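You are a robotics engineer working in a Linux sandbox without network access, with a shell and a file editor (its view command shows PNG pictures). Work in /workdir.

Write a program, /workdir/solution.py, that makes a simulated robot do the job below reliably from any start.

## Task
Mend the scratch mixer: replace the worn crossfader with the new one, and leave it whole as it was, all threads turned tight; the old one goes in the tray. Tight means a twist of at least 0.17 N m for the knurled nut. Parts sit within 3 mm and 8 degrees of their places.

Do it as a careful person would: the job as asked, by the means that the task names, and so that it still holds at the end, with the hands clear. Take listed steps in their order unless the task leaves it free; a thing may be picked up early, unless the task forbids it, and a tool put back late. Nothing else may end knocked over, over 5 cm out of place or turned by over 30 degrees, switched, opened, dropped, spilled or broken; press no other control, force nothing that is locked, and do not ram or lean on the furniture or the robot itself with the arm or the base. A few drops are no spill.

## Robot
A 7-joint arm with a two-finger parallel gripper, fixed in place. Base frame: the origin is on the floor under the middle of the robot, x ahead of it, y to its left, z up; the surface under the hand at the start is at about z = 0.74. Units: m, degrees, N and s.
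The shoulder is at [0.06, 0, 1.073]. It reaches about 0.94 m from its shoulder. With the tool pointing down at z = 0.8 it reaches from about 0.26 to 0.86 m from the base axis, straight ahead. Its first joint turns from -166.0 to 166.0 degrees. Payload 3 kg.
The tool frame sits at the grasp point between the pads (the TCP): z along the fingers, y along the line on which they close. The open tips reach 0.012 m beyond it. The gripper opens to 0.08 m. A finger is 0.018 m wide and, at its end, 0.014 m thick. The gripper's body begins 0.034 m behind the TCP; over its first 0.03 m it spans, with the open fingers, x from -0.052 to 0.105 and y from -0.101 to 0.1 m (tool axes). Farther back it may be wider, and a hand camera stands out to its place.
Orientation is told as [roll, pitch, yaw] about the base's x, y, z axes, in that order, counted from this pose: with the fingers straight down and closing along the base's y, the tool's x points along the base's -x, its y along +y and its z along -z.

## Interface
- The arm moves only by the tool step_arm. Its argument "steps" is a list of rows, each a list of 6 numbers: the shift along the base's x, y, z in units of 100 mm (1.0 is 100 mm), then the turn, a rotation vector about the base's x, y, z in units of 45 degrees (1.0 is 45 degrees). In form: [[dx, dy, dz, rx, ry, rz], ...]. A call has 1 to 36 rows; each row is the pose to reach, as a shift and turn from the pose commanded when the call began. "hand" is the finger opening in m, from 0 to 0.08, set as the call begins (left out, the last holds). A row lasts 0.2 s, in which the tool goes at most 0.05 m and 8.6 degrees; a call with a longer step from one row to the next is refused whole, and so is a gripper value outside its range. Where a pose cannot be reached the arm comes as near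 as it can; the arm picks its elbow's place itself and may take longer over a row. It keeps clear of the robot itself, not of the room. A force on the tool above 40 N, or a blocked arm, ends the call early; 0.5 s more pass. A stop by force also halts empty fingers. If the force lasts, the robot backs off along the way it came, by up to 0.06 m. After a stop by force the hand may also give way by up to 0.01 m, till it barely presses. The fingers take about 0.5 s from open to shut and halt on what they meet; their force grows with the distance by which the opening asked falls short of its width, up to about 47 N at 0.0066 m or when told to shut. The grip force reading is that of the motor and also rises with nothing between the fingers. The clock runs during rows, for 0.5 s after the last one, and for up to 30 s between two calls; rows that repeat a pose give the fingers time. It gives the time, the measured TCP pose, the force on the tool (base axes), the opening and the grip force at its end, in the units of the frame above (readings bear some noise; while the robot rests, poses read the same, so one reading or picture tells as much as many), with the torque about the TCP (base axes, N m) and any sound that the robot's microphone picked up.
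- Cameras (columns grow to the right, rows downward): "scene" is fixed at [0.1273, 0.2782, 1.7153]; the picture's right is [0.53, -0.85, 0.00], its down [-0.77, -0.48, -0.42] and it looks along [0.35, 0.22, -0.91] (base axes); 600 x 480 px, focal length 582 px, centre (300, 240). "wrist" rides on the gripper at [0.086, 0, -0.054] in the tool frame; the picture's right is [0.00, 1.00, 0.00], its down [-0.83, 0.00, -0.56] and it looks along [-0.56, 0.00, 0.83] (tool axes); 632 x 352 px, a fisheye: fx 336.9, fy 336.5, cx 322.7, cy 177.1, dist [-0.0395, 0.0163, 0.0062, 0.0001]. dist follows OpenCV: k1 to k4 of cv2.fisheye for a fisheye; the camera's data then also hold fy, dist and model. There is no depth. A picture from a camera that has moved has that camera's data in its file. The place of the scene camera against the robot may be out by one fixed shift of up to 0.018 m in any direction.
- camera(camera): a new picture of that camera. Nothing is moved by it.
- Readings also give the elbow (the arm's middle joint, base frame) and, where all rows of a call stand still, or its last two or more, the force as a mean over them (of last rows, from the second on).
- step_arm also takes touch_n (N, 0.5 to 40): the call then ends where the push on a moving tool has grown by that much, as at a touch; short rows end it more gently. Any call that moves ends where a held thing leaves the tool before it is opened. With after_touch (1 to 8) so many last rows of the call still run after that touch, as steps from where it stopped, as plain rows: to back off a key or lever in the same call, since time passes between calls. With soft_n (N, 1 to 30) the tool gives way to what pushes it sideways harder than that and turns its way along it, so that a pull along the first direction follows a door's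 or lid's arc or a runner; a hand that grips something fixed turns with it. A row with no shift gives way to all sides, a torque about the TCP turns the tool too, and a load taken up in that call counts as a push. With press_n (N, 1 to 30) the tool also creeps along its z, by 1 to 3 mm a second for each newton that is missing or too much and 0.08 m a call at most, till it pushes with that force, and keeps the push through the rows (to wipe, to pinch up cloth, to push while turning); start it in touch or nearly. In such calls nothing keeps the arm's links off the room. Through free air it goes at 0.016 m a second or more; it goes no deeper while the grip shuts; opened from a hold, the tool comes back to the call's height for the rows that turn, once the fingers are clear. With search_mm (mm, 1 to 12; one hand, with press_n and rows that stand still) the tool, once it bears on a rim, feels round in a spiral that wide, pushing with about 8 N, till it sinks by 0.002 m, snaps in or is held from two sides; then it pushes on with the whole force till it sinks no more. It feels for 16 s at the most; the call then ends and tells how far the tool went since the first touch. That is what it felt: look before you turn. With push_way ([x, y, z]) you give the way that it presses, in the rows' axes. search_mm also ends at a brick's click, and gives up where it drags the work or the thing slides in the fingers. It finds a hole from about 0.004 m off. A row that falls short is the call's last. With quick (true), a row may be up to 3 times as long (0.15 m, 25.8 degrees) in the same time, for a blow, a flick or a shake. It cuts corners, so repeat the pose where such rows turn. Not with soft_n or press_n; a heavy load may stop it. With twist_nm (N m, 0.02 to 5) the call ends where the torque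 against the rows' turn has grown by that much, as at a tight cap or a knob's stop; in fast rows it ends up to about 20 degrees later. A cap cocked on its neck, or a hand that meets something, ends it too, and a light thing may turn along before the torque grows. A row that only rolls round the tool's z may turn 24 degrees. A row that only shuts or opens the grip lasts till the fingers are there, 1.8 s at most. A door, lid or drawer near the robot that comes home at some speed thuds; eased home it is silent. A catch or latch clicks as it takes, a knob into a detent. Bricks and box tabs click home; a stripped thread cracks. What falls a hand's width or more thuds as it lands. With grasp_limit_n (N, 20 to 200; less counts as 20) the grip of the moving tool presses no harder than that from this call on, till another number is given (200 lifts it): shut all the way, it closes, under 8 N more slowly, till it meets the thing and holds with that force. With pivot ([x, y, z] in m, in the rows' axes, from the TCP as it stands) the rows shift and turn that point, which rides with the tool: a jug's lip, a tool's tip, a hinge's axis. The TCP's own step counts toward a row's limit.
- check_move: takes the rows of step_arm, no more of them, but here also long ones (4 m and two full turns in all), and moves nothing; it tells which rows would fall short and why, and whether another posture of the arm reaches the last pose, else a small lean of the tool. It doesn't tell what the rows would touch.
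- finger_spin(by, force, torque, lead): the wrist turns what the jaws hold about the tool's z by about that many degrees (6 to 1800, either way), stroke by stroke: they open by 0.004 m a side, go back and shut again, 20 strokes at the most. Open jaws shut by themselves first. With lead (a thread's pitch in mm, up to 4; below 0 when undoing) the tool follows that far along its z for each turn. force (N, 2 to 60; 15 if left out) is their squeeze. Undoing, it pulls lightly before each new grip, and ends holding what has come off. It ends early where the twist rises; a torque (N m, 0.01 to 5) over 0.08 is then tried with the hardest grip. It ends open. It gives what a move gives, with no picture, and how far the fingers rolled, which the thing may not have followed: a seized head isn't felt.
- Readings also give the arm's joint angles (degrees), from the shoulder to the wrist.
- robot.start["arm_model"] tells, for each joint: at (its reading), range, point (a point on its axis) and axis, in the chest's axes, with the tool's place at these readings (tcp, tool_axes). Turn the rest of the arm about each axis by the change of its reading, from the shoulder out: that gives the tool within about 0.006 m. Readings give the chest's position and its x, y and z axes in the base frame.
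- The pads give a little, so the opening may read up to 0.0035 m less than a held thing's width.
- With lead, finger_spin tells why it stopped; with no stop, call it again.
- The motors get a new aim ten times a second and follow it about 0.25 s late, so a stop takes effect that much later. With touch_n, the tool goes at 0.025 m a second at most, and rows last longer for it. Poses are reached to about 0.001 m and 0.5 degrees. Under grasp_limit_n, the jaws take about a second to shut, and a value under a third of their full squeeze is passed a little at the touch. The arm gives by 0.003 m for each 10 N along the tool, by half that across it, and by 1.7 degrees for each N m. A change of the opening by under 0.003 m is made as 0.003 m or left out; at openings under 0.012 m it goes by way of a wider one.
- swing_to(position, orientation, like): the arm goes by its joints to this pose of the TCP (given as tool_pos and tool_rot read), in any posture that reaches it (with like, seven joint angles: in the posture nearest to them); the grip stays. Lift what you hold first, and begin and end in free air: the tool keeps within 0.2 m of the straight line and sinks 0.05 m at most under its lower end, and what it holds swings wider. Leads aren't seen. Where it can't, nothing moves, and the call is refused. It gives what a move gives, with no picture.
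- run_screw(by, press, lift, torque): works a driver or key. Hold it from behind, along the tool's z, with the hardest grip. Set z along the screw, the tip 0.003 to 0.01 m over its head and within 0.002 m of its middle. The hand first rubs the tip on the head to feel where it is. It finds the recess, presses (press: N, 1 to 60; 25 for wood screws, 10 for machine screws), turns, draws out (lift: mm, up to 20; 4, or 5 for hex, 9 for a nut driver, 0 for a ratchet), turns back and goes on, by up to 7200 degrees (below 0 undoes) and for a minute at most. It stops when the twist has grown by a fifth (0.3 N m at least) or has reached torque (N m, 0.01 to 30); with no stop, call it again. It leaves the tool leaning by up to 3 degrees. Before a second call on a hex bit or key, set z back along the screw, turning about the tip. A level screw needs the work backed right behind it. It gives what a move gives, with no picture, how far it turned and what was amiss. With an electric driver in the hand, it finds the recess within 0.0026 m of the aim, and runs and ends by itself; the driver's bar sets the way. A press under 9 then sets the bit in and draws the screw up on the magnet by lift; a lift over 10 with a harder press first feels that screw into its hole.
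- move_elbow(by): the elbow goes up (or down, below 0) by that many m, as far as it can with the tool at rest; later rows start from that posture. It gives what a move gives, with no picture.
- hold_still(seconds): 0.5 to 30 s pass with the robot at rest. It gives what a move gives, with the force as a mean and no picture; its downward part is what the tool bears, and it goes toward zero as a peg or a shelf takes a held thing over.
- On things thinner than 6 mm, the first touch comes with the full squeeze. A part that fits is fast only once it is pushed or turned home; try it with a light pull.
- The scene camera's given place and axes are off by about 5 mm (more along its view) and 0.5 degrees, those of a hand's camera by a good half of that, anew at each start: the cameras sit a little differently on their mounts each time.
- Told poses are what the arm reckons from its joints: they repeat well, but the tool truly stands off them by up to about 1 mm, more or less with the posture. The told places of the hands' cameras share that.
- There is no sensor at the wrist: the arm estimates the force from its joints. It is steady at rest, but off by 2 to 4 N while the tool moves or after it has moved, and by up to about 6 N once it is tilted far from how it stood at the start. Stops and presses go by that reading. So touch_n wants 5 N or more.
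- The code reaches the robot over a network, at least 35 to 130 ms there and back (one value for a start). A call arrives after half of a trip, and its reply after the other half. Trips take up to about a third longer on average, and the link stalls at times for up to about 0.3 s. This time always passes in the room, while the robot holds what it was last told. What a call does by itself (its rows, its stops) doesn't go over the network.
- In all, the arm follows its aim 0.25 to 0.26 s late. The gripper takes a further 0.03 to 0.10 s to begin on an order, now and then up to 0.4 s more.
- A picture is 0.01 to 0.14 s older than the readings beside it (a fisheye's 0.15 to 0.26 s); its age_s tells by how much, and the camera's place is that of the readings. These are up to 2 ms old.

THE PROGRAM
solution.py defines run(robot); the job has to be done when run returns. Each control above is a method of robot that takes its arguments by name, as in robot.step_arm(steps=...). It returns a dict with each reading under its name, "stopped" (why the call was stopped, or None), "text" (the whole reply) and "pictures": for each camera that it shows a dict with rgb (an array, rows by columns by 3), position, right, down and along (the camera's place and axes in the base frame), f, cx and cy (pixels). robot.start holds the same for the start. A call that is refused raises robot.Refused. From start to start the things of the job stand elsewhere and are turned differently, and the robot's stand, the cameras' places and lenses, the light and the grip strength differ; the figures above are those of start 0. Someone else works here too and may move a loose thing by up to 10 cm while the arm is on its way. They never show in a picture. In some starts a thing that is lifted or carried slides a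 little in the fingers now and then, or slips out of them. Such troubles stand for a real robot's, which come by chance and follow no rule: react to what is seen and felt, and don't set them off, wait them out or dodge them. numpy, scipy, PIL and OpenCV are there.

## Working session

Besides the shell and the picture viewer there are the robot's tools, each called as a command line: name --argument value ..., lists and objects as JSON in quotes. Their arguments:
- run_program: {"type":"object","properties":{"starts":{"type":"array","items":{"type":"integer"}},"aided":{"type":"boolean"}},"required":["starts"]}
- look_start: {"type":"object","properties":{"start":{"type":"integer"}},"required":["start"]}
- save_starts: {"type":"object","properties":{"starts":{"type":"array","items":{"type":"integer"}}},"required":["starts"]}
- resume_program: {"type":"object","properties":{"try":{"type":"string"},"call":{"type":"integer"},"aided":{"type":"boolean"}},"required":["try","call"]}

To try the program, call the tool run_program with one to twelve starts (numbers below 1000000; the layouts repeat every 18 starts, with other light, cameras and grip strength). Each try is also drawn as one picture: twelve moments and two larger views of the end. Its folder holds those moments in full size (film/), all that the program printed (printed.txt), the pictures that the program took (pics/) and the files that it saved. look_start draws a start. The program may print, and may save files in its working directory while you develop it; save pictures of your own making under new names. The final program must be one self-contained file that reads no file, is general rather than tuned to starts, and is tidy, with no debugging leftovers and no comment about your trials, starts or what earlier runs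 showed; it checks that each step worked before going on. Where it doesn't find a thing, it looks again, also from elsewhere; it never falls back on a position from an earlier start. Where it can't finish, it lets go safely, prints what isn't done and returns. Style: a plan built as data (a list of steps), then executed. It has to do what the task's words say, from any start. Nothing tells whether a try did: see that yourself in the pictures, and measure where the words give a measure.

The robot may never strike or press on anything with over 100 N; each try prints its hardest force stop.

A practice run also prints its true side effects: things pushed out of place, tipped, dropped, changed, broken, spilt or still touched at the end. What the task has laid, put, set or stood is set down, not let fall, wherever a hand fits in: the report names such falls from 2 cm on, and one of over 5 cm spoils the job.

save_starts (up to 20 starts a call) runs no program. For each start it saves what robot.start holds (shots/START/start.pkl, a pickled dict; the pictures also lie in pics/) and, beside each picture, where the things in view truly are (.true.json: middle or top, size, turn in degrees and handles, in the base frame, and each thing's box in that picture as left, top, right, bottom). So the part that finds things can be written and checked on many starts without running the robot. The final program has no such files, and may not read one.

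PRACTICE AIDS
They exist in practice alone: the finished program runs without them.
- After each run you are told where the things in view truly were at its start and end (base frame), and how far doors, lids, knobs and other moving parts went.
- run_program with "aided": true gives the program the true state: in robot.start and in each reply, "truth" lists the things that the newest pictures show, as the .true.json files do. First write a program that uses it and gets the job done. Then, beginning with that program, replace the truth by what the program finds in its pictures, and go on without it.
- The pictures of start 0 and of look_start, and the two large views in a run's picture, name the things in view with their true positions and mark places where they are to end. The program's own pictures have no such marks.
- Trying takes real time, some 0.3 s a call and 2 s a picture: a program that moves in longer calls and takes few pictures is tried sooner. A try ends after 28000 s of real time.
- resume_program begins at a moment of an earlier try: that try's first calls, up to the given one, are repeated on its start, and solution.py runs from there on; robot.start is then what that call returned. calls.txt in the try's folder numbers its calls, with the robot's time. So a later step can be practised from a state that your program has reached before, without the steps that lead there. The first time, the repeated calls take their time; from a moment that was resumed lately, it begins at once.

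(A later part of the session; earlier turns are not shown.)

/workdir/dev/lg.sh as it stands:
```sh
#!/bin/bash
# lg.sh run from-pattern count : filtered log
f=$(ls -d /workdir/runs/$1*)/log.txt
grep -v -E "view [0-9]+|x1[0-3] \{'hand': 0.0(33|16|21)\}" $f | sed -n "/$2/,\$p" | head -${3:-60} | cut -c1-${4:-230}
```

```bash
cd /workdir && for s in 45 47; do echo == $s; grep -n -B6 -A3 -i -E "40 N|above|stopped" runs/033_start$s/log.txt | cut -c1-330 | head -30; done
```

```text
== 45
50-[ 36   55.8]    x3  [551.7, 327.2, 866.4] [0.0, -0.1, -19.6] F [1.4, -0.3, -0.9] gap 14.6 J 69 29 -36 117 26 40 35 
51-[ 37   55.8] chose cost 0.17 (best 0.17) (533.9 114.3 754.0 yaw -135.0 tilt 180.0) wind -12
52-[ 38   59.3]    x12  [534.3, 114.5, 808.9] [0.1, 0.3, 44.7] F [1.7, -0.4, -0.3] gap 14.6 J 43 22 -26 138 24 24 -48 
53-[ 39   59.3]    view 16 wrist
54-[ 39   59.3] in hand cap True [0.52, 0.85, 0.85] off [ 0.4  0.  -0.4] [0. 0. 0.] TRUE d=[-0.0, 0.2, -0.2] yaw -45.0 tilt 1
55-[ 40   60.6]    x3  [534.7, 114.3, 778.2] [-0.1, -0.2, 45.2] F [1.9, 0.7, -0.5] gap 14.6 J 40 27 -22 136 30 20 -53 
56:[ 41   63.4]    x12 {'touch_n': 7} [535.0, 114.9, 753.4] [-0.1, -0.2, 45.3] F [1.4, 0.5, 1.4] gap 14.6 J 37 31 -18 135 33 17 -55 stopped in row 11: TOUCH
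57-[ 42   64.4]    x1 {'hand': 0.0357} [534.5, 114.9, 753.3] [-0.1, -0.2, 45.3] F [1.3, 0.8, -0.5] gap 35.8 J 37 30 -18 135 33 17 -55 
58-[ 43   66.0]    x5  [533.9, 114.6, 808.4] [-0.1, -0.2, 45.3] F [0.5, 0.7, -1.3] gap 35.8 J 43 22 -26 138 25 23 -49 
59-[ 44   66.0]    view 17 wrist
--
92-[ 73  143.0]    x3  [534.5, 278.2, 873.0] [0.0, 0.0, 72.4] F [-0.1, -0.2, -1.5] gap 23.8 J 51 19 -20 127 11 35 -50 
93-[ 74  143.0] chose cost 0.33 (best 0.33) (532.3 28.5 766.0 yaw -105.0 tilt 142.0) wind 27
94-[ 75  146.7]    x13  [533.8, 34.3, 811.7] [0.0, 0.0, 74.9] F [0.5, 1.2, -0.6] gap 23.8 J 31 19 -23 141 21 22 -86 
95-[ 76  146.7]    view 19 wrist
96-[ 76  146.7] in hand right nut True [0.79, 0.79, 0.29] off [-0.8 -0.8  1.7] [-0.   0.7  0. ] TRUE d=[0.8, 1.0, -0.5] yaw -127.0 tilt 0
97-[ 77  147.8]    x2  [533.0, 33.7, 783.1] [-0.2, -0.8, 75.0] F [1.2, 0.6, -0.8] gap 23.8 J 26 24 -18 140 26 18 -90 
98:[ 78  150.6]    x12 {'touch_n': 7} [532.8, 34.5, 757.1] [-0.1, -0.8, 75.0] F [1.4, -0.3, 0.5] gap 23.8 J 23 28 -14 138 29 15 -93 stopped in row 11: TOUCH
99-[ 79  151.6]    x1 {'hand': 0.045} [532.6, 33.5, 757.2] [-0.1, -0.8, 75.0] F [0.6, 0.0, 0.1] gap 44.8 J 23 28 -14 138 29 15 -93 
100-[ 80  153.1]    x5  [533.1, 33.8, 811.7] [-0.1, -0.8, 75.0] F [1.0, 0.1, -2.1] gap 44.8 J 28 19 -21 141 21 21 -86 
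101-[ 81  153.1]    view 20 wrist
--
109-[ 84  155.3] none of cost 10.89
110-[ 85  155.3] chose cost 0.09 (best 0.09) (740.2 9.2 766.0 yaw -70.3 tilt 180.0) wind 64
111-[ 86  158.8]    x9 {'hand': 0.04} [740.2, 8.8, 821.0] [0.0, 0.0, 109.5] F [0.3, 0.8, 0.5] gap 39.8 J 13 42 -14 95 14 43 -117 
112-[ 87  158.8]    view 22 wrist
113-[ 87  158.8] shows new fader True 0.69 [] (736.6 -4.5 751.0 yaw -71.9 tilt 90.0) TRUE d=[26.0, 38.4, 0.0] yaw -78.0 tilt 90
114-[ 88  160.9]    x7 {'hand': 0.04} [730.1, -6.5, 801.3] [0.0, -0.1, 108.2] F [1.4, 1.1, -0.7] gap 39.8 J 12 43 -14 97 15 40 -118 
115:[ 89  163.8]    x12 {'touch_n': 7} [729.9, -6.9, 774.0] [0.1, -0.1, 108.1] F [-0.3, 0.0, 0.6] gap 39.8 J 11 46 -13 96 16 38 -118 stopped in row 12: TOUCH
116-[ 89  163.8] !!!!! SETBACK the fingers met something on their way to the new fader
== 47
53-[ 38   57.0]    x3  [517.9, 405.6, 866.9] [-0.1, -0.3, -7.2] F [0.3, 0.2, -0.2] gap 14.7 J 70 30 -30 113 22 41 34 
54-[ 39   57.0] chose cost 0.16 (best 0.16) (525.1 196.4 754.0 yaw -120.0 tilt 180.0) wind -6
55-[ 40   60.3]    x11  [524.9, 195.4, 809.6] [0.0, -0.1, 59.6] F [1.3, 0.9, 1.0] gap 14.7 J 47 23 -22 135 21 24 -51 
56-[ 41   60.3]    view 16 wrist
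57-[ 41   60.3] in hand cap True [0.87, 0.87, 0.87] off [-0.4  0.   0.2] [0. 0. 0.] TRUE d=[0.1, -0.3, -0.1] yaw -30.0 tilt 1
58-[ 42   61.6]    x3  [524.7, 195.8, 778.8] [0.0, -0.1, 60.1] F [-1.0, 0.8, 2.2] gap 14.7 J 44 27 -18 134 24 21 -54 
59:[ 43   64.6]    x12 {'touch_n': 7} [525.3, 196.3, 754.0] [0.0, 0.0, 60.1] F [1.2, 0.8, -0.1] gap 14.7 J 42 31 -15 132 26 18 -56 stopped in row 12: TOUCH
60-[ 44   65.6]    x1 {'hand': 0.0357} [525.3, 196.3, 753.9] [0.0, 0.0, 60.1] F [1.2, 1.0, -0.1] gap 35.7 J 42 31 -15 132 26 18 -56 
61-[ 45   67.2]    x5  [524.9, 196.1, 808.4] [0.0, 0.0, 60.1] F [-0.2, 1.4, -0.3] gap 35.7 J 46 23 -20 135 20 24 -51 
62-[ 46   67.2]    view 17 wrist
--
95-[ 75  145.7]    x3  [512.8, 355.0, 872.4] [0.1, 0.0, 79.9] F [0.5, 2.0, -0.2] gap 23.7 J 56 22 -18 121 11 37 -49 
96-[ 76  145.7] chose cost 0.38 (best 0.38) (526.7 130.6 766.0 yaw -75.0 tilt 142.0) wind 46
97-[ 77  149.4]    x12  [525.1, 136.3, 811.0] [0.0, 0.0, 105.0] F [1.7, 0.1, 1.1] gap 23.7 J 36 19 -17 139 15 22 -100 
98-[ 78  149.4]    view 19 wrist
99-[ 78  149.4] in hand right nut True [0.81, 0.82, 0.82] off [-0.1  0.  -0.3] [0. 0. 0.] TRUE d=[0.1, 0.4, 0.8] yaw -98.0 tilt 0
100-[ 79  150.8]    x3  [525.2, 136.1, 780.7] [0.0, 0.0, 105.0] F [-1.7, 1.6, 1.0] gap 23.7 J 33 24 -14 138 18 18 -102 
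101:[ 80  153.6]    x12 {'touch_n': 7} [525.0, 136.6, 756.4] [0.0, 0.0, 105.0] F [0.6, -1.2, 1.5] gap 23.7 J 31 28 -11 137 20 15 -103 stopped in row 11: TOUCH
102-[ 81  154.6]    x1 {'hand': 0.045} [525.0, 136.6, 756.3] [0.0, 0.0, 105.0] F [0.9, -1.2, 0.9] gap 44.7 J 31 28 -11 137 20 15 -103 
103-[ 82  156.2]    x5  [524.6, 136.6, 811.5] [0.1, 0.0, 105.0] F [1.5, 1.1, -0.4] gap 44.7 J 35 19 -16 139 14 22 -99 
104-[ 83  156.2]    view 20 wrist
--
122-[ 94  168.2]    x5  [723.2, 213.6, 821.4] [-0.1, -0.1, -2.1] F [0.5, 0.8, -1.5] gap 13.0 J 43 49 -30 89 30 49 2 
123-[ 95  168.2] chose cost 0.83 (best 0.83) (604.1 59.8 757.0 yaw -75.0 tilt 128.0) wind 54
124-[ 96  172.2]    x14  [602.7, 55.2, 821.7] [-0.4, -1.0, 15.5] F [-0.1, 0.6, 0.4] gap 13.0 J 40 28 -32 127 30 30 -30 
125-[ 97  172.2]    view 24 wrist
126-[ 97  172.2] in hand new fader True [0.54, 0.88, 0.88] off [-1.4  0.2  1.3] [-0.2  0.8  0.5] TRUE d=[0.6, 0.7, -1.6] yaw -165.0 tilt 90
127-[ 98  173.3]    x2  [603.5, 55.6, 792.8] [-0.2, -0.6, 15.6] F [0.5, 1.2, 0.6] gap 13.0 J 37 32 -29 125 33 28 -32 
128:[ 99  176.3]    x12 {'touch_n': 7} [603.8, 55.2, 765.2] [-0.2, -0.5, 15.5] F [0.3, 0.4, 1.0] gap 13.0 J 35 36 -26 124 35 26 -34 stopped in row 12: TOUCH
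129-[100  177.3]    x1 {'hand': 0.04} [603.5, 55.5, 765.1] [-0.4, -1.0, 15.6] F [0.2, 1.0, 0.1] gap 40.0 J 35 36 -25 124 35 25 -34 
```

```bash
cd /workdir && for s in 45 47; do echo == $s; grep -n -B4 -A3 -E "stopped in row" runs/033_start$s/log.txt | grep -v -E "TOUCH|torque grew" | grep -E "stopped in row" | cut -c1-420; done; echo; dev/lg.sh 033_start52 "stand the new fader up" 70 200
```

```text
== 45
289:[221  376.4]    x5 {'press_n': 26, 'search_mm': 3} [551.2, 328.0, 809.1] [0.1, -0.3, 70.2] F [1.0, 1.0, 0.3] gap 21.3 J 51 32 -17 117 17 32 -48 the tool went since the first touch: [-0.0001, 0.0, -0.0081] / heard: snap / stopped in row 5: the force on the tool passed its limit at 40 N (the readings are from after the stop); the commanded pose is now the measured one
413:[316  545.1]    x5 {'press_n': 6, 'search_mm': 3} [533.2, 279.9, 833.7] [0.0, 0.4, 69.8] F [0.8, -0.4, 1.6] gap 23.5 J 49 24 -18 126 14 31 -48 the tool went since the first touch: [-0.0008, 0.0, -0.0036] / stopped in row 5: it sank and bears again, or is held from two sides; the commanded pose is now the measured one
== 47
222:[174  316.5]    x12 {'touch_n': 7} [545.5, 56.2, 755.4] [0.0, -0.2, -14.8] F [1.3, 0.5, -1.2] gap 39.4 J 44 34 -30 133 47 22 -12 stopped in row 11: the force on the tool passed its limit at 40 N (the readings are from after the stop); the commanded pose is now the measured one
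277:[213  371.7]    x5 {'press_n': 26, 'search_mm': 3} [519.0, 405.8, 809.6] [-0.5, -0.1, 82.5] F [2.0, -1.3, 0.6] gap 21.2 J 57 34 -16 112 15 34 -51 the tool went since the first touch: [-0.0002, -0.0001, -0.0056] / heard: snap / stopped in row 5: it sank and bears again, or is held from two sides; the commanded pose is now the measured one

[ 81  156.8] ===== stand the new fader up
[ 82  156.8] chose cost 0.01 (best 0.01) (490.1 22.9 865.0 yaw -132.3 tilt 180.0) wind 0
[ 83  159.6]    x10 {'hand': 0.08} [490.0, 22.8, 864.7] [-0.2, -0.2, 47.7] F [2.8, -1.2, 0.0] gap 79.6 J 11 3 -8 150 1 25 -45 
[ 84  159.6] sightings new fader [('0.73', '(489.7 12.7 751.0 yaw 179.3 tilt 90.0)')]
[ 84  159.6] shows new fader True 0.73 ['0.73', '0.63'] (489.7 12.7 751.0 yaw 179.3 tilt 90.0) TRUE d=[-0.1, -0.2, 0.0] yaw 180.0 tilt 90
[ 84  159.6] none of cost 9.84
[ 85  159.6] chose cost 0.06 (best 0.06) (489.8 19.7 766.0 yaw 179.3 tilt 180.0) wind -48
[ 86  163.0]    x8 {'hand': 0.04} [490.0, 20.0, 820.6] [-0.2, 0.1, -0.8] F [2.0, -1.3, 0.4] gap 39.6 J 12 11 -9 150 5 18 0 
[ 87  163.0] shows new fader True 0.79 [] (489.7 12.9 751.0 yaw 179.5 tilt 90.0) TRUE d=[-0.3, -0.0, 0.0] yaw 180.0 tilt 90
[ 88  164.1]    x2 {'hand': 0.04} [489.4, 20.3, 800.7] [-0.2, 0.1, -0.8] F [2.7, -1.3, 0.1] gap 39.6 J 12 15 -7 149 7 15 -1 
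[ 89  167.1]    x12 {'touch_n': 7} [489.9, 19.9, 766.0] [0.0, -0.2, -0.5] F [2.1, -0.4, 0.6] gap 39.6 J 10 21 -5 148 12 10 -5 
[ 90  168.5]    x1 {'hand': 0} [489.7, 19.5, 765.8] [0.0, -0.2, -0.5] F [2.1, -0.4, 0.6] gap 13.1 J 10 21 -5 148 12 10 -5 
[ 91  168.5] in hand new fader True [0.85, 0.84, 0.83] off [-0.   0.  -0.2] [0. 0. 0.] TRUE d=[-0.2, 0.6, 0.0] yaw 180.0 tilt 90
[ 92  170.2]    x5  [489.5, 19.5, 821.0] [0.0, -0.2, -0.5] F [1.5, 0.2, -1.8] gap 13.1 J 14 11 -10 150 6 18 -1 
[ 93  170.2] chose cost 0.42 (best 0.42) (505.0 7.6 757.0 yaw 90.0 tilt 128.0) wind -136
[ 94  174.9]    x23  [504.3, 12.1, 865.6] [0.2, -0.2, 161.7] F [2.0, 0.5, 0.9] gap 0.0 J 3 5 -1 148 0 26 -160 heard: thud / stopped in row 18: the held thing left the tool; the commanded pose is now t
[ 94  174.9] !!!!! SETBACK the new fader slipped out of the fingers
[ 95  175.8]    x1 {'hand': 0.016} [504.1, 12.1, 865.6] [0.2, -0.2, 161.7] F [2.3, -0.1, -0.3] gap 16.1 J 3 5 -1 148 0 26 -160 
[ 96  176.8]    x2  [504.0, 12.3, 870.3] [0.2, -0.2, 161.6] F [2.7, 0.0, -1.3] gap 16.1 J 2 4 -1 148 0 27 -160 
[ 97  176.8] chose cost 0.12 (best 0.12) (503.2 9.1 865.0 yaw -179.0 tilt 180.0) wind -45
[ 98  179.5]    x10 {'hand': 0.08} [503.2, 9.5, 864.7] [0.0, -0.1, 0.8] F [4.1, -0.5, 0.6] gap 80.0 J 12 5 -10 148 2 26 -1 
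[ 99  179.5] sightings new fader [('0.73', '(505.6 19.4 751.0 yaw -31.7 tilt 90.0)')]
[ 99  179.5] shows new fader True 0.00 ['0.73', '0.63'] (505.6 19.4 751.0 yaw -31.7 tilt 90.0) TRUE d=[0.3, -1.2, 0.0] yaw -32.0 tilt 90
[ 99  179.5] none of cost 8.64
[100  179.5] chose cost 0.08 (best 0.08) (501.9 13.4 766.0 yaw 148.3 tilt 180.0) wind -78
[101  182.8]    x7 {'hand': 0.04} [501.9, 12.9, 821.4] [-0.1, 0.0, -31.6] F [2.8, 1.5, -0.5] gap 40.0 J 13 12 -10 148 6 19 28 
[102  182.8] shows new fader True 0.76 [] (505.6 19.4 751.0 yaw -31.8 tilt 90.0) TRUE d=[0.2, -1.2, 0.0] yaw -32.0 tilt 90
[103  183.9]    x2 {'hand': 0.04} [501.8, 13.6, 800.7] [-0.1, 0.0, -31.5] F [2.6, -0.5, 1.3] gap 40.0 J 12 16 -9 147 8 16 26 
[104  186.9]    x12 {'touch_n': 7} [502.1, 13.1, 765.7] [-0.1, 0.0, -32.0] F [1.4, 2.5, 0.7] gap 40.0 J 10 22 -6 145 11 11 25 
[105  188.3]    x1 {'hand': 0} [502.1, 13.2, 765.8] [-0.1, 0.0, -32.0] F [1.3, 2.3, 1.1] gap 13.1 J 10 22 -6 145 11 11 25 
[106  188.3] in hand new fader True [0.83, 0.83, 0.83] off [ 0.3  0.  -0.2] [0. 0. 0.] TRUE d=[0.2, -0.3, 0.0] yaw -32.0 tilt 89
[107  190.1]    x5  [501.8, 13.3, 820.7] [-0.1, 0.0, -32.0] F [2.3, 1.3, -2.3] gap 13.1 J 14 13 -10 148 7 19 28 
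[108  190.1] chose cost 0.38 (best 0.38) (505.0 7.6 757.0 yaw 90.0 tilt 128.0) wind -136
[109  193.3]    x10  [505.6, 11.8, 820.4] [0.0, 0.0, -0.4] F [2.0, 0.6, 0.0] gap 13.1 J 11 13 -8 147 5 19 -2 
[110  193.3] in hand new fader True [0.83, 0.86, 0.86] off [ 0.3  0.  -0.2] [0. 0. 0.] TRUE d=[0.2, -0.3, -0.4] yaw 0.0 tilt 89
[111  194.4]    x2  [504.9, 11.7, 790.9] [-0.1, 0.0, 0.1] F [4.0, -0.6, 1.8] gap 13.1 J 12 18 -8 146 10 15 -6 
[112  196.9]    x12 {'touch_n': 7} [505.2, 11.3, 770.5] [0.0, 0.1, 0.1] F [3.1, 0.1, 2.0] gap 12.9 J 10 22 -6 145 11 12 -7 stopped in row 10: TOUCH
[113  197.9]    x1 {'hand': 0.04} [505.3, 11.3, 770.5] [0.0, 0.0, 0.1] F [3.1, 0.1, 2.1] gap 39.8 J 10 22 -6 145 11 12 -7 
[114  199.5]    x5  [505.2, 11.6, 824.8] [0.0, 0.0, 0.1] F [2.1, 2.4, -1.7] gap 39.8 J 13 12 -11 147 6 20 -3 
[115  199.5] shows new fader True 0.76 [] (504.6 17.5 751.0 yaw 0.2 tilt 90.0) TRUE d=[-0.4, -0.6, 0.0] yaw 0.0 tilt 90
[116  199.5] chose cost 0.01 (best 0.01) (504.6 7.4 865.0 yaw -134.2 tilt 180.0) wind 0
[117  201.6]    x6 {'hand': 0.08} [505.6, 7.1, 865.0] [0.3, 0.0, 46.0] F [2.8, 0.6, 0.7] gap 79.8 J 10 5 -9 147 2 26 -46 
[118  201.6] sightings new fader [('0.72', '(504.6 17.5 751.0 yaw -0.1 tilt 90.0)')]
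[118  201.6] shows new fader True 0.71 ['0.72', '0.62'] (504.6 17.5 751.0 yaw -0.1 tilt 90.0) TRUE d=[-0.4, -0.6, 0.0] yaw 0.0 tilt 90
[119  201.6] chose cost 0.38 (best 0.38) (504.6 6.5 757.0 yaw 89.8 tilt 128.0) wind -136
[120  205.9]    x14 {'hand': 0.08} [503.8, 6.5, 812.0] [0.0, 52.1, -90.0] F [3.8, -0.8, 0.8] gap 79.8 J 0 24 -14 133 65 65 22 
[121  205.9] shows new fader True 0.76 [] (504.9 17.3 751.0 yaw 0.0 tilt 90.0) TRUE d=[-0.1, -0.8, 0.0] yaw 0.0 tilt 90
[122  207.0]    x2 {'hand': 0.08} [505.0, 6.1, 791.7] [0.0, 52.1, -90.0] F [2.0, 0.3, 0.1] gap 79.8 J 0 28 -14 132 67 64 20 
[123  210.0]    x12 {'touch_n': 7} [505.1, 7.0, 757.0] [0.0, 52.1, -89.9] F [1.0, 0.1, -0.3] gap 79.8 J -1 33 -12 130 69 63 17 
[124  211.0]    x1 {'hand': 0} [504.6, 6.5, 757.0] [-0.5, 51.9, -90.3] F [2.0, 0.4, -1.3] gap 73.4 J -1 33 -12 130 69 63 17 
[125  211.0] in hand new fader True [0.71, 0.78, 0.7] off [-2.6  0.2  2.1] [-0.2  0.9 -0.1] TRUE d=[-0.3, -0.6, -3.5] yaw 0.0 tilt 90
[126  212.8]    x5  [505.1, 6.7, 812.0] [-0.5, 51.9, -90.3] F [3.1, -0.5, -2.0] gap 73.4 J 0 24 -14 133 65 64 22 
[127  212.8] chose cost 0.40 (best 0.40) (725.0 37.3 765.9 yaw 89.9 tilt 141.1) wind -138
[128  212.8] chose cost 0.03 (best 0.03) (725.1 27.8 865.0 yaw -132.8 tilt 180.0) wind 0
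[129  217.6]    x20  [725.6, 27.4, 864.3] [-0.1, -0.2, 47.0] F [3.4, 0.0, -1.5] gap 73.4 J 5 34 -3 100 2 44 -46 
[130  217.6] in hand new fader True [0.7, 0.8, 0.81] off [-2.6  0.2  2.1] [-0.2  0.9 -0.1] TRUE d=[2.2, 2.5, -2.2] yaw 137.0 tilt 38
[130  217.6] sightings right nut [('0.71', '(724.5 28.4 740.0 yaw 4.1 tilt 0.0)')]
[130  217.6] shows right nut True 0.71 ['0.71', '0.62'] (724.6 28.4 740.0 yaw 108.9 tilt 0.2) TRUE d=[-0.5, 0.4, -0.5] yaw 105.0 tilt 0
[131  217.6] chose cost 0.42 (best 0.42) (724.4 37.9 765.9 yaw 89.9 tilt 141.1) wind -138
[132  223.4]    x21  [724.1, 37.6, 821.4] [0.0, -39.1, -90.0] F [2.6, 1.3, 1.6] gap 73.4 J 55 65 -55 92 14 52 97 
[132  223.4] ELBOW OUT
[133  224.9]    move_elbow {'by': 0.3} [724.4, 36.7, 820.8] [0.0, -39.2, -90.0] F [0.6, -0.7, 1.2] gap 73.4 J 36 50 -30 92 -18 53 116 out of reach, approached as far as the arm can: row 1
[134  225.9]    x2  [724.3, 39.5, 821.0] [0.1, -38.4, -90.6] F [2.5, -0.3, 0.3] gap 73.4 J 38 50 -32 92 -15 53 115 
[135  225.9] in hand new fader True [0.74, 0.9, 0.9] off [-2.6  0.2  2.1] [-0.2  0.9 -0.1] TRUE d=[0.4, -3.0, 1.1] yaw 0.0 tilt 0
[136  227.2]    x3  [724.3, 39.1, 791.0] [-0.2, -39.0, -90.0] F [3.9, 1.2, -0.8] gap 73.4 J 42 56 -37 91 -8 50 112 
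[137  229.9]    x12 {'touch_n': 7} [724.8, 38.7, 766.8] [-0.2, -39.0, -90.0] F [1.3, -0.3, 2.8] gap 73.4 J 45 62 -41 90 0 49 108 stopped in row 10: TOUCH
[138  230.9]    x1 {'hand': 0.08} [724.7, 38.7, 766.8] [-0.2, -39.0, -90.0] F [1.0, -0.3, 2.3] gap 80.0 J 45 62 -41 90 0 49 108 
[139  232.5]    x5  [724.3, 37.8, 821.5] [-0.2, -38.9, -90.0] F [2.7, 1.3, 0.9] gap 80.0 J 47 56 -44 92 -2 51 107 
[140  232.5] shows new fader True 0.75 [] (724.8 31.0 755.0 yaw -0.1 tilt 0.2) TRUE d=[-0.2, -1.0, 0.1] yaw 0.0 tilt 0
[140  232.5] ===== undo the left nut
```

```bash
cd /workdir && sed -n 100,135p runs/033_start45/log.txt | cut -c1-200; echo; dev/lg.sh 033_start53 "stand the new fader up" 22 200
```

```text
[ 80  153.1]    x5  [533.1, 33.8, 811.7] [-0.1, -0.8, 75.0] F [1.0, 0.1, -2.1] gap 44.8 J 28 19 -21 141 21 21 -86 
[ 81  153.1]    view 20 wrist
[ 81  153.1] shows right nut True 0.79 [] (533.6 34.4 740.0 yaw -114.7 tilt 0.1) TRUE d=[0.6, 0.4, -0.5] yaw -127.0 tilt 0
[ 81  153.1] ===== stand the new fader up
[ 82  153.1] chose cost 0.03 (best 0.03) (737.0 8.6 865.0 yaw -134.3 tilt 180.0) wind 0
[ 83  155.3]    x7 {'hand': 0.08} [736.9, 8.5, 864.9] [0.1, 0.1, 45.9] F [0.3, 0.0, -0.2] gap 79.8 J 24 40 -27 96 23 49 -58 
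[ 84  155.3]    view 21 wrist
[ 84  155.3] sightings new fader [('0.79', '(746.8 11.6 751.0 yaw -70.3 tilt 90.0)')]
[ 84  155.3] shows new fader True 0.79 ['0.79', '0.70'] (746.8 11.6 751.0 yaw -70.3 tilt 90.0) TRUE d=[0.3, 0.2, 0.0] yaw -70.0 tilt 90
[ 84  155.3] none of cost 10.89
[ 85  155.3] chose cost 0.09 (best 0.09) (740.2 9.2 766.0 yaw -70.3 tilt 180.0) wind 64
[ 86  158.8]    x9 {'hand': 0.04} [740.2, 8.8, 821.0] [0.0, 0.0, 109.5] F [0.3, 0.8, 0.5] gap 39.8 J 13 42 -14 95 14 43 -117 
[ 87  158.8]    view 22 wrist
[ 87  158.8] shows new fader True 0.69 [] (736.6 -4.5 751.0 yaw -71.9 tilt 90.0) TRUE d=[26.0, 38.4, 0.0] yaw -78.0 tilt 90
[ 88  160.9]    x7 {'hand': 0.04} [730.1, -6.5, 801.3] [0.0, -0.1, 108.2] F [1.4, 1.1, -0.7] gap 39.8 J 12 43 -14 97 15 40 -118 
[ 89  163.8]    x12 {'touch_n': 7} [729.9, -6.9, 774.0] [0.1, -0.1, 108.1] F [-0.3, 0.0, 0.6] gap 39.8 J 11 46 -13 96 16 38 -118 stopped in row 12: TOUCH
[ 89  163.8] !!!!! SETBACK the fingers met something on their way to the new fader
[ 90  164.7]    x1 {'hand': 0.0558} [729.9, -6.9, 774.1] [0.1, -0.1, 108.1] F [-0.3, 0.8, -0.5] gap 55.7 J 11 46 -13 96 16 38 -118 
[ 91  166.9]    x8  [730.1, -6.2, 865.3] [0.1, -0.1, 108.2] F [0.7, 0.0, -1.6] gap 55.7 J 12 36 -15 98 12 46 -116 
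[ 92  166.9] chose cost 0.01 (best 0.01) (727.0 -7.6 865.0 yaw -135.6 tilt 180.0) wind 0
[ 93  168.5]    x5 {'hand': 0.08} [726.9, -7.4, 865.2] [0.1, -0.1, 44.4] F [0.5, 0.6, -1.1] gap 79.8 J 22 38 -26 99 22 47 -58 
[ 94  168.5]    view 23 wrist
[ 94  168.5] sightings new fader [('0.80', '(710.3 -43.7 751.0 yaw -76.3 tilt 90.0)')]
[ 94  168.5] shows new fader True 0.00 ['0.80', '0.71'] (710.3 -43.7 751.0 yaw -76.3 tilt 90.0) TRUE d=[0.4, -0.1, 0.0] yaw -77.0 tilt 90
[ 94  168.5] none of cost 17.16
[ 95  168.5] chose cost 0.12 (best 0.12) (703.5 -45.3 766.0 yaw -76.3 tilt 180.0) wind 62
[ 96  171.3]    x7 {'hand': 0.04} [703.6, -45.8, 821.0] [0.1, 0.2, 103.5] F [1.6, 1.4, -1.3] gap 39.8 J 11 38 -16 104 15 39 -117 
[ 97  171.3]    view 24 wrist
[ 97  171.3] shows new fader True 0.77 [] (710.2 -43.6 751.0 yaw -76.6 tilt 90.0) TRUE d=[0.3, 0.1, 0.0] yaw -77.0 tilt 90
[ 98  172.4]    x2 {'hand': 0.04} [703.1, -45.6, 801.2] [-0.1, -0.2, 103.4] F [1.3, 0.7, -0.7] gap 39.8 J 10 40 -15 104 16 37 -118 
[ 99  175.6]    x12 {'touch_n': 7} [703.6, -45.1, 766.0] [-0.1, -0.2, 103.4] F [1.4, 0.8, 0.7] gap 39.8 J 9 44 -13 102 17 34 -118 
[100  176.5]    x1 {'hand': 0} [703.3, -44.9, 766.0] [0.0, 0.1, 103.4] F [1.0, 1.5, 0.7] gap 12.9 J 9 44 -14 102 17 34 -118 
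[101  176.5]    view 25 wrist
[101  176.5] in hand new fader True [0.83, 0.81, 0.81] off [0.3 0.  0. ] [0. 0. 0.] TRUE d=[-0.6, 0.0, 0.0] yaw -77.0 tilt 91
[102  178.2]    x5  [703.2, -44.7, 821.1] [0.1, 0.0, 103.4] F [0.4, -0.7, -1.3] gap 12.9 J 11 37 -16 104 15 39 -117 
[103  178.2] chose cost 0.47 (best 0.47) (713.9 13.4 757.0 yaw 90.0 tilt 128.0) wind -136

[ 83  153.9] ===== stand the new fader up
[ 84  153.9] chose cost 0.07 (best 0.07) (545.9 209.1 865.0 yaw -114.0 tilt 180.0) wind 0
[ 85  155.8]    x6 {'hand': 0.08} [546.3, 209.2, 864.6] [0.1, 0.1, 66.3] F [-1.6, -0.8, -0.8] gap 79.4 J 53 18 -29 131 16 33 -54 
[ 86  155.8] sightings new fader [('0.70', '(593.3 235.4 751.0 yaw 63.4 tilt 90.0)')]
[ 86  155.8] shows new fader True 0.70 ['0.70', '0.61'] (593.3 235.4 751.0 yaw 63.4 tilt 90.0) TRUE d=[0.4, 1.9, 0.0] yaw 63.0 tilt 90
[ 86  155.8] none of cost 13.96
[ 87  155.8] chose cost 6.11 (best 6.11) (599.6 232.3 759.0 yaw 153.4 tilt 180.0) wind -93
[ 88  159.5]    x11 {'hand': 0.08} [599.6, 231.6, 814.0] [0.0, 0.1, -26.5] F [0.0, 0.6, 0.9] gap 79.4 J 60 37 -36 116 36 37 25 
[ 89  159.5] shows new fader True 0.81 [] (601.5 251.7 751.0 yaw 63.4 tilt 90.0) TRUE d=[-16.5, -30.8, 0.0] yaw 63.0 tilt 90
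[ 90  161.5]    x7 {'hand': 0.08} [607.9, 248.3, 793.7] [0.0, 0.1, -26.5] F [0.1, 0.3, 0.9] gap 79.4 J 58 41 -34 112 37 37 26 
[ 91  163.9]    x12 {'touch_n': 7} [608.5, 249.3, 773.9] [0.1, 0.1, -26.5] F [-2.0, -0.5, -0.2] gap 79.4 J 57 43 -32 111 39 35 25 stopped in row 9: TOUCH
[ 91  163.9] !!!!! SETBACK the fingers met something on their way to the new fader
[ 92  166.1]    x8  [607.8, 248.8, 864.4] [0.0, 0.0, -26.5] F [-1.3, 1.8, 0.3] gap 79.4 J 62 32 -39 114 30 43 31 
[ 93  166.1] chose cost 0.07 (best 0.07) (554.9 224.7 865.0 yaw -113.0 tilt 180.0) wind 0
[ 94  168.1]    x7 {'hand': 0.08} [554.8, 224.8, 864.9] [-0.2, 0.1, 67.0] F [-0.5, 0.4, -0.1] gap 79.4 J 49 19 -24 128 14 34 -52 
[ 95  168.1] sightings new fader [('0.67', '(632.2 312.9 751.0 yaw 63.1 tilt 90.0)')]
[ 95  168.1] shows new fader True 0.17 ['0.67', '0.57'] (632.2 312.9 751.0 yaw 63.1 tilt 90.0) TRUE d=[0.2, 1.3, 0.0] yaw 63.0 tilt 90
[ 95  168.1] none of cost 21.48
[ 96  168.1] chose cost 8.10 (best 8.10) (638.5 309.7 759.0 yaw 153.1 tilt 180.0) wind -98
[ 97  171.8]    x11 {'hand': 0.08} [638.4, 310.6, 813.6] [0.2, -0.2, -27.1] F [-0.5, -0.3, -0.9] gap 79.4 J 59 45 -34 100 35 44 34 
[ 98  171.8] shows new fader True 0.68 [] (631.4 313.3 751.0 yaw 63.6 tilt 90.0) TRUE d=[-0.6, 1.8, 0.0] yaw 63.0 tilt 90
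[ 99  172.8]    x2 {'hand': 0.08} [637.5, 310.5, 793.7] [0.1, -0.3, -26.6] F [-0.1, -1.7, -0.7] gap 79.4 J 58 47 -33 100 36 43 33 
```

```bash
cd /workdir && sed -n 205,230p runs/033_start47/log.txt | cut -c1-260; echo; grep -l "passed its limit" runs/0[23]*/log.txt | while read f; do echo $f; grep "passed its limit" $f | cut -c1-150; done
```

```text
[162  295.1]    view 34 wrist
[162  295.1] shows left nut True 0.67 [] (645.6 95.8 740.0 yaw -119.5 tilt 0.2) TRUE d=[-0.4, -0.2, -0.5] yaw -141.0 tilt 0
[162  295.1] ===== lift off the cover
[163  298.0]    x10 {'hand': 0.08} [518.8, 405.0, 864.4] [-0.2, -0.3, 82.4] F [1.2, 1.9, 0.1] gap 79.8 J 62 29 -22 113 16 40 -51 
[164  298.0]    view 35 wrist
[164  298.0] mixer 0.82 (518.9 404.9 740.0 yaw -97.5 tilt 0.0) TRUE d=[0.3, 0.0, 0.5] yaw -97.0 tilt 0
[164  298.0] standoff cover 0.2 [0.25, 0.2, 0.19] TRUE d=[-0.1, -0.1, 0.0] yaw -97.0 tilt 0
[165  299.3]    x2 {'hand': 0.0605} [519.2, 404.4, 844.7] [-0.1, -0.1, 82.4] F [-0.5, 1.1, 0.4] gap 60.8 J 61 31 -21 113 17 38 -52 
[166  302.3]    x12 {'touch_n': 7} [519.7, 405.0, 810.4] [-0.1, -0.1, 82.4] F [0.4, 1.4, 1.2] gap 60.8 J 60 35 -18 112 19 35 -53 
[167  303.8]    x1 {'hand': 0} [519.5, 405.1, 810.1] [0.0, -0.1, 82.4] F [0.5, 1.2, 0.6] gap 39.4 J 60 35 -18 112 19 35 -53 
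[168  307.0]    x13 {'touch_n': 13} [519.0, 405.0, 845.9] [0.0, -0.1, 82.4] F [0.4, 1.1, -1.5] gap 39.4 J 61 31 -20 113 16 38 -52 
[169  308.2]    x3  [519.2, 405.1, 866.3] [0.0, -0.1, 82.4] F [0.1, 0.1, -2.4] gap 39.4 J 61 28 -20 113 15 40 -51 
[170  308.2] chose cost 1.53 (best 1.53) (545.1 56.4 755.0 yaw 165.0 tilt 180.0) wind -66
[171  312.5]    x16  [545.1, 56.7, 810.2] [-0.1, 0.3, -14.9] F [-0.1, 2.0, -0.1] gap 39.4 J 51 26 -39 136 37 27 -5 
[172  312.5]    view 36 wrist
[172  312.5] in hand cover True [0.19, 0.76, 0.76] off [0.2 0.  0.1] [0. 0. 0.] TRUE d=[-0.2, 0.8, 0.1] yaw 165.0 tilt 0
[173  313.8]    x3  [545.6, 56.2, 779.5] [0.0, -0.2, -14.9] F [0.4, 1.5, 1.6] gap 39.4 J 46 30 -33 135 42 24 -9 
[174  316.5]    x12 {'touch_n': 7} [545.5, 56.2, 755.4] [0.0, -0.2, -14.8] F [1.3, 0.5, -1.2] gap 39.4 J 44 34 -30 133 47 22 -12 stopped in row 11: the force on the tool passed its limit at 40 N (the readings are from after the stop); the commanded pose is now
[175  317.9]    x1 {'hand': 0.0605} [545.4, 56.3, 755.1] [0.0, -0.2, -14.8] F [0.9, 1.4, -1.0] gap 60.4 J 44 34 -30 133 47 22 -12 
[176  319.5]    x5  [545.1, 56.6, 810.2] [0.0, -0.2, -14.8] F [0.9, 0.2, -1.4] gap 60.4 J 51 26 -39 137 37 27 -5 
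[177  319.5]    view 37 wrist
[177  319.5] shows cover True 0.83 [] (545.3 50.0 740.0 yaw 162.4 tilt 0.2) TRUE d=[0.2, 0.0, 0.0] yaw 162.0 tilt 0
[177  319.5] ===== put the worn fader in the tray
[178  322.4]    x10 {'hand': 0.08} [518.4, 405.6, 864.8] [0.0, 0.0, 82.7] F [-0.7, 1.5, 0.7] gap 80.0 J 61 28 -20 113 15 40 -51 
[179  322.4]    view 38 wrist
[179  322.4] mixer 0.83 (519.5 404.7 740.0 yaw -97.6 tilt 0.0) TRUE d=[0.8, -0.4, 0.5] yaw -97.0 tilt 0

runs/023_start17/log.txt
[290  458.8]    x1 {'hand': 0} [415.1, 151.7, 767.0] [0.4, 0.2, 140.9] F [0.2, -1.0, 2.2] gap 36.4 stopped in row 1: the force on the tool passed its 
runs/027_start32/log.txt
[211  371.6]    x5 {'press_n': 26, 'search_mm': 3} [555.2, 396.5, 808.5] [0.1, -0.1, 98.3] F [0.6, 0.8, 5.0] gap 21.4 J 48 37 -10 107 10 36 -66 the to
runs/033_start45/log.txt
[221  376.4]    x5 {'press_n': 26, 'search_mm': 3} [551.2, 328.0, 809.1] [0.1, -0.3, 70.2] F [1.0, 1.0, 0.3] gap 21.3 J 51 32 -17 117 17 32 -48 the to
runs/033_start47/log.txt
[174  316.5]    x12 {'touch_n': 7} [545.5, 56.2, 755.4] [0.0, -0.2, -14.8] F [1.3, 0.5, -1.2] gap 39.4 J 44 34 -30 133 47 22 -12 stopped in row 11: th
```

```bash
cd /workdir && cat dev/t.py; dev/lg.sh 033_start52 "put the cover back" 14 200;  dev/lg.sh 033_start55 "put the cover back" 14 200
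```

```text
import sys,pickle,json,time,glob
sys.path.insert(0,'/workdir/dev')
for _f in sorted(glob.glob('/workdir/src/[a-y]_*.py')): exec(compile(open(_f).read(),_f,'exec'))
def L(run,tag): return pickle.load(open(f'/workdir/runs/{run}/{tag}.pkl','rb'))
def toolpose(d):
    T=np.eye(4); T[:3,:3]=d['R']; T[:3,3]=d['p']; return T
def mkview(d,trim=np.eye(4)): return View(d['pic'],trim,draw_fingers(d['gap']).at(toolpose(d)))
def tr(d,name): return [t for t in d['truth'] if t['name']==name]
def overlay(view,placed,sc=3,crop=True,pad=25,gain=None,screen=False):
    ch,n,st,s=edge_profiles(view,placed,6); uv=view.project(placed.points[ch])
    rgb=view.rgb-2; lo=np.zeros(2,int); hi=view.size
    if crop and len(uv): lo=np.maximum(uv.min(0)-pad,0).astype(int); hi=np.minimum(uv.max(0)+pad,view.size).astype(int)
    im=rgb[lo[1]:hi[1],lo[0]:hi[0]]; im=im*(gain or 200/np.percentile(im,99))
    if screen: im=im.copy(); im[view.hidden()[lo[1]:hi[1],lo[0]:hi[0]]]+=[0,0,50]
    if sc>20: sc=sc/max(im.shape[:2])
    im=cv2.resize(im.clip(0,255).astype(np.uint8)[...,::-1],None,fx=sc,fy=sc,interpolation=cv2.INTER_CUBIC)
    if len(uv):
        p,w=edge_peaks(st,s); sup=(w*np.exp(-.5*(p/1.2)**2)).max(1)
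        for q,k in zip(uv,sup): cv2.circle(im,tuple(np.int32(((q-lo+.5)*sc-.5)*16)),16,(0,int(255*k),int(255*(1-k))),-1,cv2.LINE_AA,4)
    return im
def sheet(ims,cols,out='/tmp/a.png',labels=None):
    h=max(i.shape[0] for i in ims);w=max(i.shape[1] for i in ims)
    ims=[cv2.copyMakeBorder(i,0,h-i.shape[0],0,w-i.shape[1],0) for i in ims]
    for i,l in zip(ims,labels or []): cv2.putText(i,l,(4,14),0,0.45,(0,255,255),1)
    while len(ims)%cols: ims.append(ims[0]*0)
    cv2.imwrite(out,np.vstack([np.hstack(ims[i:i+cols]) for i in range(0,len(ims),cols)]))
def whole(cap=True,nuts=True,cover=True):
    s=[draw_mixer(),draw_fader('rust','any').at(shift(z=.055))]
    if cover: s.append(draw_cover().at(shift(z=.055)))
    if nuts: s+=[draw_nut().at(shift(x,0,.073)) for x in (-.051,.051)]
    if cap: s.append(draw_cap().at(shift(z=.075)))
    return Shape.join(*s)
def fmt(p): return '%.2f %.2f %.2f yaw %.2f tilt %.2f'%(*(p[:3,3]*1000),bearing(p[:3,0]),angle_between(p[:3,2],UP))
def fmtt(t): return str(np.round(t[:3,3]*1000,2))+str(np.round(turn_between(np.eye(4),t),2))

def lying(t):
    u=heading(t['yaw']-90); c=np.array(t['centre'])-0.010*u; c[2]=.751
    return shift(*c)@turn(z=t['yaw'])@turn(x=90)
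def truth(s):
    T = {}
    for c in ['scene', 'wrist']:
        for t in json.load(open(f'/workdir/shots/{s}/pics/000_{c}.true.json'))['things']: T[t['name']] = t
    return T
def start(s): return pickle.load(open(f'/workdir/shots/{s}/start.pkl', 'rb'))
def err(p,q,per=360): return 'none' if p is None else '%.1f/%.1f'%(apart(p[:3,3],q[:3,3])*1000,wrap(bearing(p[:3,0])-bearing(q[:3,0]),per))

def V(run,n):
    d=pickle.load(open(sorted(glob.glob(f'/workdir/runs/{run}*/v{n:03d}.pkl'),key=len)[0],'rb')); s=d['state']
    v=View(d['pic'],s['trim'],draw_fingers(s['gap']).at(s['tool'])) if 'dist' in d['pic'] and d['pic'].get('model')=='fisheye' else View(d['pic'])
    v.d=d; v.s=s; return v
def shop_of(run,n):
    v=V(run,n); s=v.s; shop=Workshop.__new__(Workshop); shop.parts=make_parts(); shop.trim=s['trim']; shop.mixer=s['mixer']
    for k,p in s['parts'].items(): vars(shop.parts[k]).update(p)
    for p in shop.parts.values(): p.grip=p.top_grip
    class A: pass
    a=shop.arm=A(); a.load=s['load'] and shop.parts[s['load']]; a.pose=a.aim=s['tool']; a.gap=s['gap']; a.shoulder=np.array([.06,0,1.073]); a.can_reach=lambda t:True
    b=sorted(glob.glob(f'/workdir/runs/{run}*/bench.pkl'),key=len)
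    if b: shop.bench=Bench.__new__(Bench); vars(shop.bench).update(pickle.load(open(b[0],'rb')))
    return shop,v
def draw_map(shop,marks=(),sc=3):
    h=shop.bench.with_things(shop.things()); im=np.zeros(h.shape+(3,),np.uint8); im[shop.bench.table]=(60,90,60)
    im[h>0]=cv2.applyColorMap(np.uint8(np.clip(h/.1,0,1)*255),cv2.COLORMAP_JET)[h>0]
    im=cv2.resize(im,None,fx=sc,fy=sc,interpolation=cv2.INTER_NEAREST)
    for pts,col in marks:
        for p in pts: q=((p[:2]-shop.bench.corner)/shop.bench.CELL+.5)*sc; cv2.circle(im,(int(q[1]),int(q[0])),1,col,-1)
    a=shop.bench.cells(np.array([.15,-.45]))*sc; b=shop.bench.cells(np.array([1.0,.85]))*sc
    return im[a[0]:b[0],a[1]:b[1]][::-1,::-1].copy()
[233  404.8] ===== put the cover back
[234  404.8] chose cost 0.01 (best 0.01) (526.3 -11.7 865.0 yaw -136.3 tilt 180.0) wind 0
[235  408.2]    x9 {'hand': 0.08} [526.5, -11.3, 859.6] [-0.4, 0.1, 43.8] F [4.2, -0.6, -0.8] gap 80.0 J -14 9 12 144 -5 26 -41 
[236  408.2] sightings cover [('0.77', '(526.4 -11.9 740.0 yaw 14.7 tilt 0.0)')]
[236  408.2] shows cover True 0.77 ['0.77', '0.67'] (526.4 -12.0 740.0 yaw -165.3 tilt 0.1) TRUE d=[0.4, -1.0, 0.0] yaw -165.0 tilt 0
[237  408.2] chose cost 0.14 (best 0.14) (526.4 -12.0 755.0 yaw -165.3 tilt 179.9) wind -29
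[238  411.9]    x8 {'hand': 0.0605} [526.3, -12.4, 807.4] [0.2, 0.0, 14.8] F [2.3, 1.1, -1.7] gap 60.0 J -10 17 7 143 -6 19 -11 
[239  411.9] shows cover False 0.07 [] (526.4 -12.0 740.0 yaw -165.3 tilt 0.1) TRUE d=[76.4, 45.0, 0.0] yaw -166.0 tilt 0
[239  411.9] !!!!! SETBACK the cover is no longer where it was
[240  412.8]    x1 {'hand': 0.076} [526.3, -12.4, 807.4] [0.2, 0.0, 14.8] F [2.2, 1.2, -1.7] gap 75.9 J -10 17 7 143 -6 19 -11 
[241  414.4]    x5  [526.2, -12.1, 863.7] [0.2, 0.0, 14.8] F [2.3, 0.5, 0.2] gap 75.9 J -11 8 9 144 -2 27 -14 
[242  414.4] chose cost 0.01 (best 0.01) (526.4 -12.0 865.0 yaw -136.3 tilt 180.0) wind 0
[243  415.7]    x3 {'hand': 0.08} [526.2, -11.7, 863.6] [0.2, 0.0, 43.6] F [1.7, -1.0, -1.3] gap 80.0 J -14 8 12 143 -3 27 -42 
[244  415.7] sightings cover [('0.65', '(449.7 -57.7 740.0 yaw 13.8 tilt 0.0)')]
[218  382.5] ===== put the cover back
[219  382.5] chose cost 0.01 (best 0.01) (560.3 146.2 865.0 yaw -120.4 tilt 180.0) wind 0
[220  385.3]    x9 {'hand': 0.08} [560.1, 146.5, 858.2] [0.2, 0.2, 59.6] F [-1.0, 0.2, -1.1] gap 80.0 J 4 16 11 133 -6 31 -39 
[221  385.3] sightings cover [('0.84', '(560.6 146.5 740.0 yaw -1.0 tilt 0.0)')]
[221  385.3] shows cover True 0.84 ['0.84', '0.75'] (560.6 146.5 740.0 yaw 179.0 tilt 0.2) TRUE d=[-0.4, 0.5, 0.0] yaw 179.0 tilt 0
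[222  385.3] chose cost 0.36 (best 0.36) (560.6 146.5 755.0 yaw 179.0 tilt 179.8) wind -61
[223  388.5]    x10 {'hand': 0.0605} [560.3, 147.1, 806.4] [-0.1, 0.0, -1.1] F [-1.8, 0.6, -0.8] gap 60.0 J 14 23 1 132 -2 24 19 
[224  388.5] shows cover False 0.09 [] (560.6 146.5 740.0 yaw 179.0 tilt 0.2) TRUE d=[-47.4, 31.5, 0.0] yaw 179.0 tilt 0
[224  388.5] !!!!! SETBACK the cover is no longer where it was
[225  389.6]    x1 {'hand': 0.076} [560.2, 147.1, 806.4] [-0.1, 0.0, -1.1] F [-2.0, 0.6, -0.9] gap 76.0 J 14 23 1 132 -2 24 19 
[226  391.2]    x5  [560.7, 146.3, 863.9] [-0.1, 0.0, -1.1] F [-0.3, 0.4, -1.0] gap 76.0 J 13 15 2 133 -1 31 18 
[227  391.2] chose cost 0.01 (best 0.01) (560.6 146.5 865.0 yaw -120.4 tilt 180.0) wind 0
[228  392.9]    x5 {'hand': 0.08} [561.0, 146.3, 863.4] [-0.2, 0.1, 59.6] F [-0.6, -0.2, 0.4] gap 80.0 J 4 15 11 133 -6 31 -38 
[229  392.9] sightings cover [('0.78', '(607.9 115.2 740.0 yaw -0.8 tilt 0.0)')]
```

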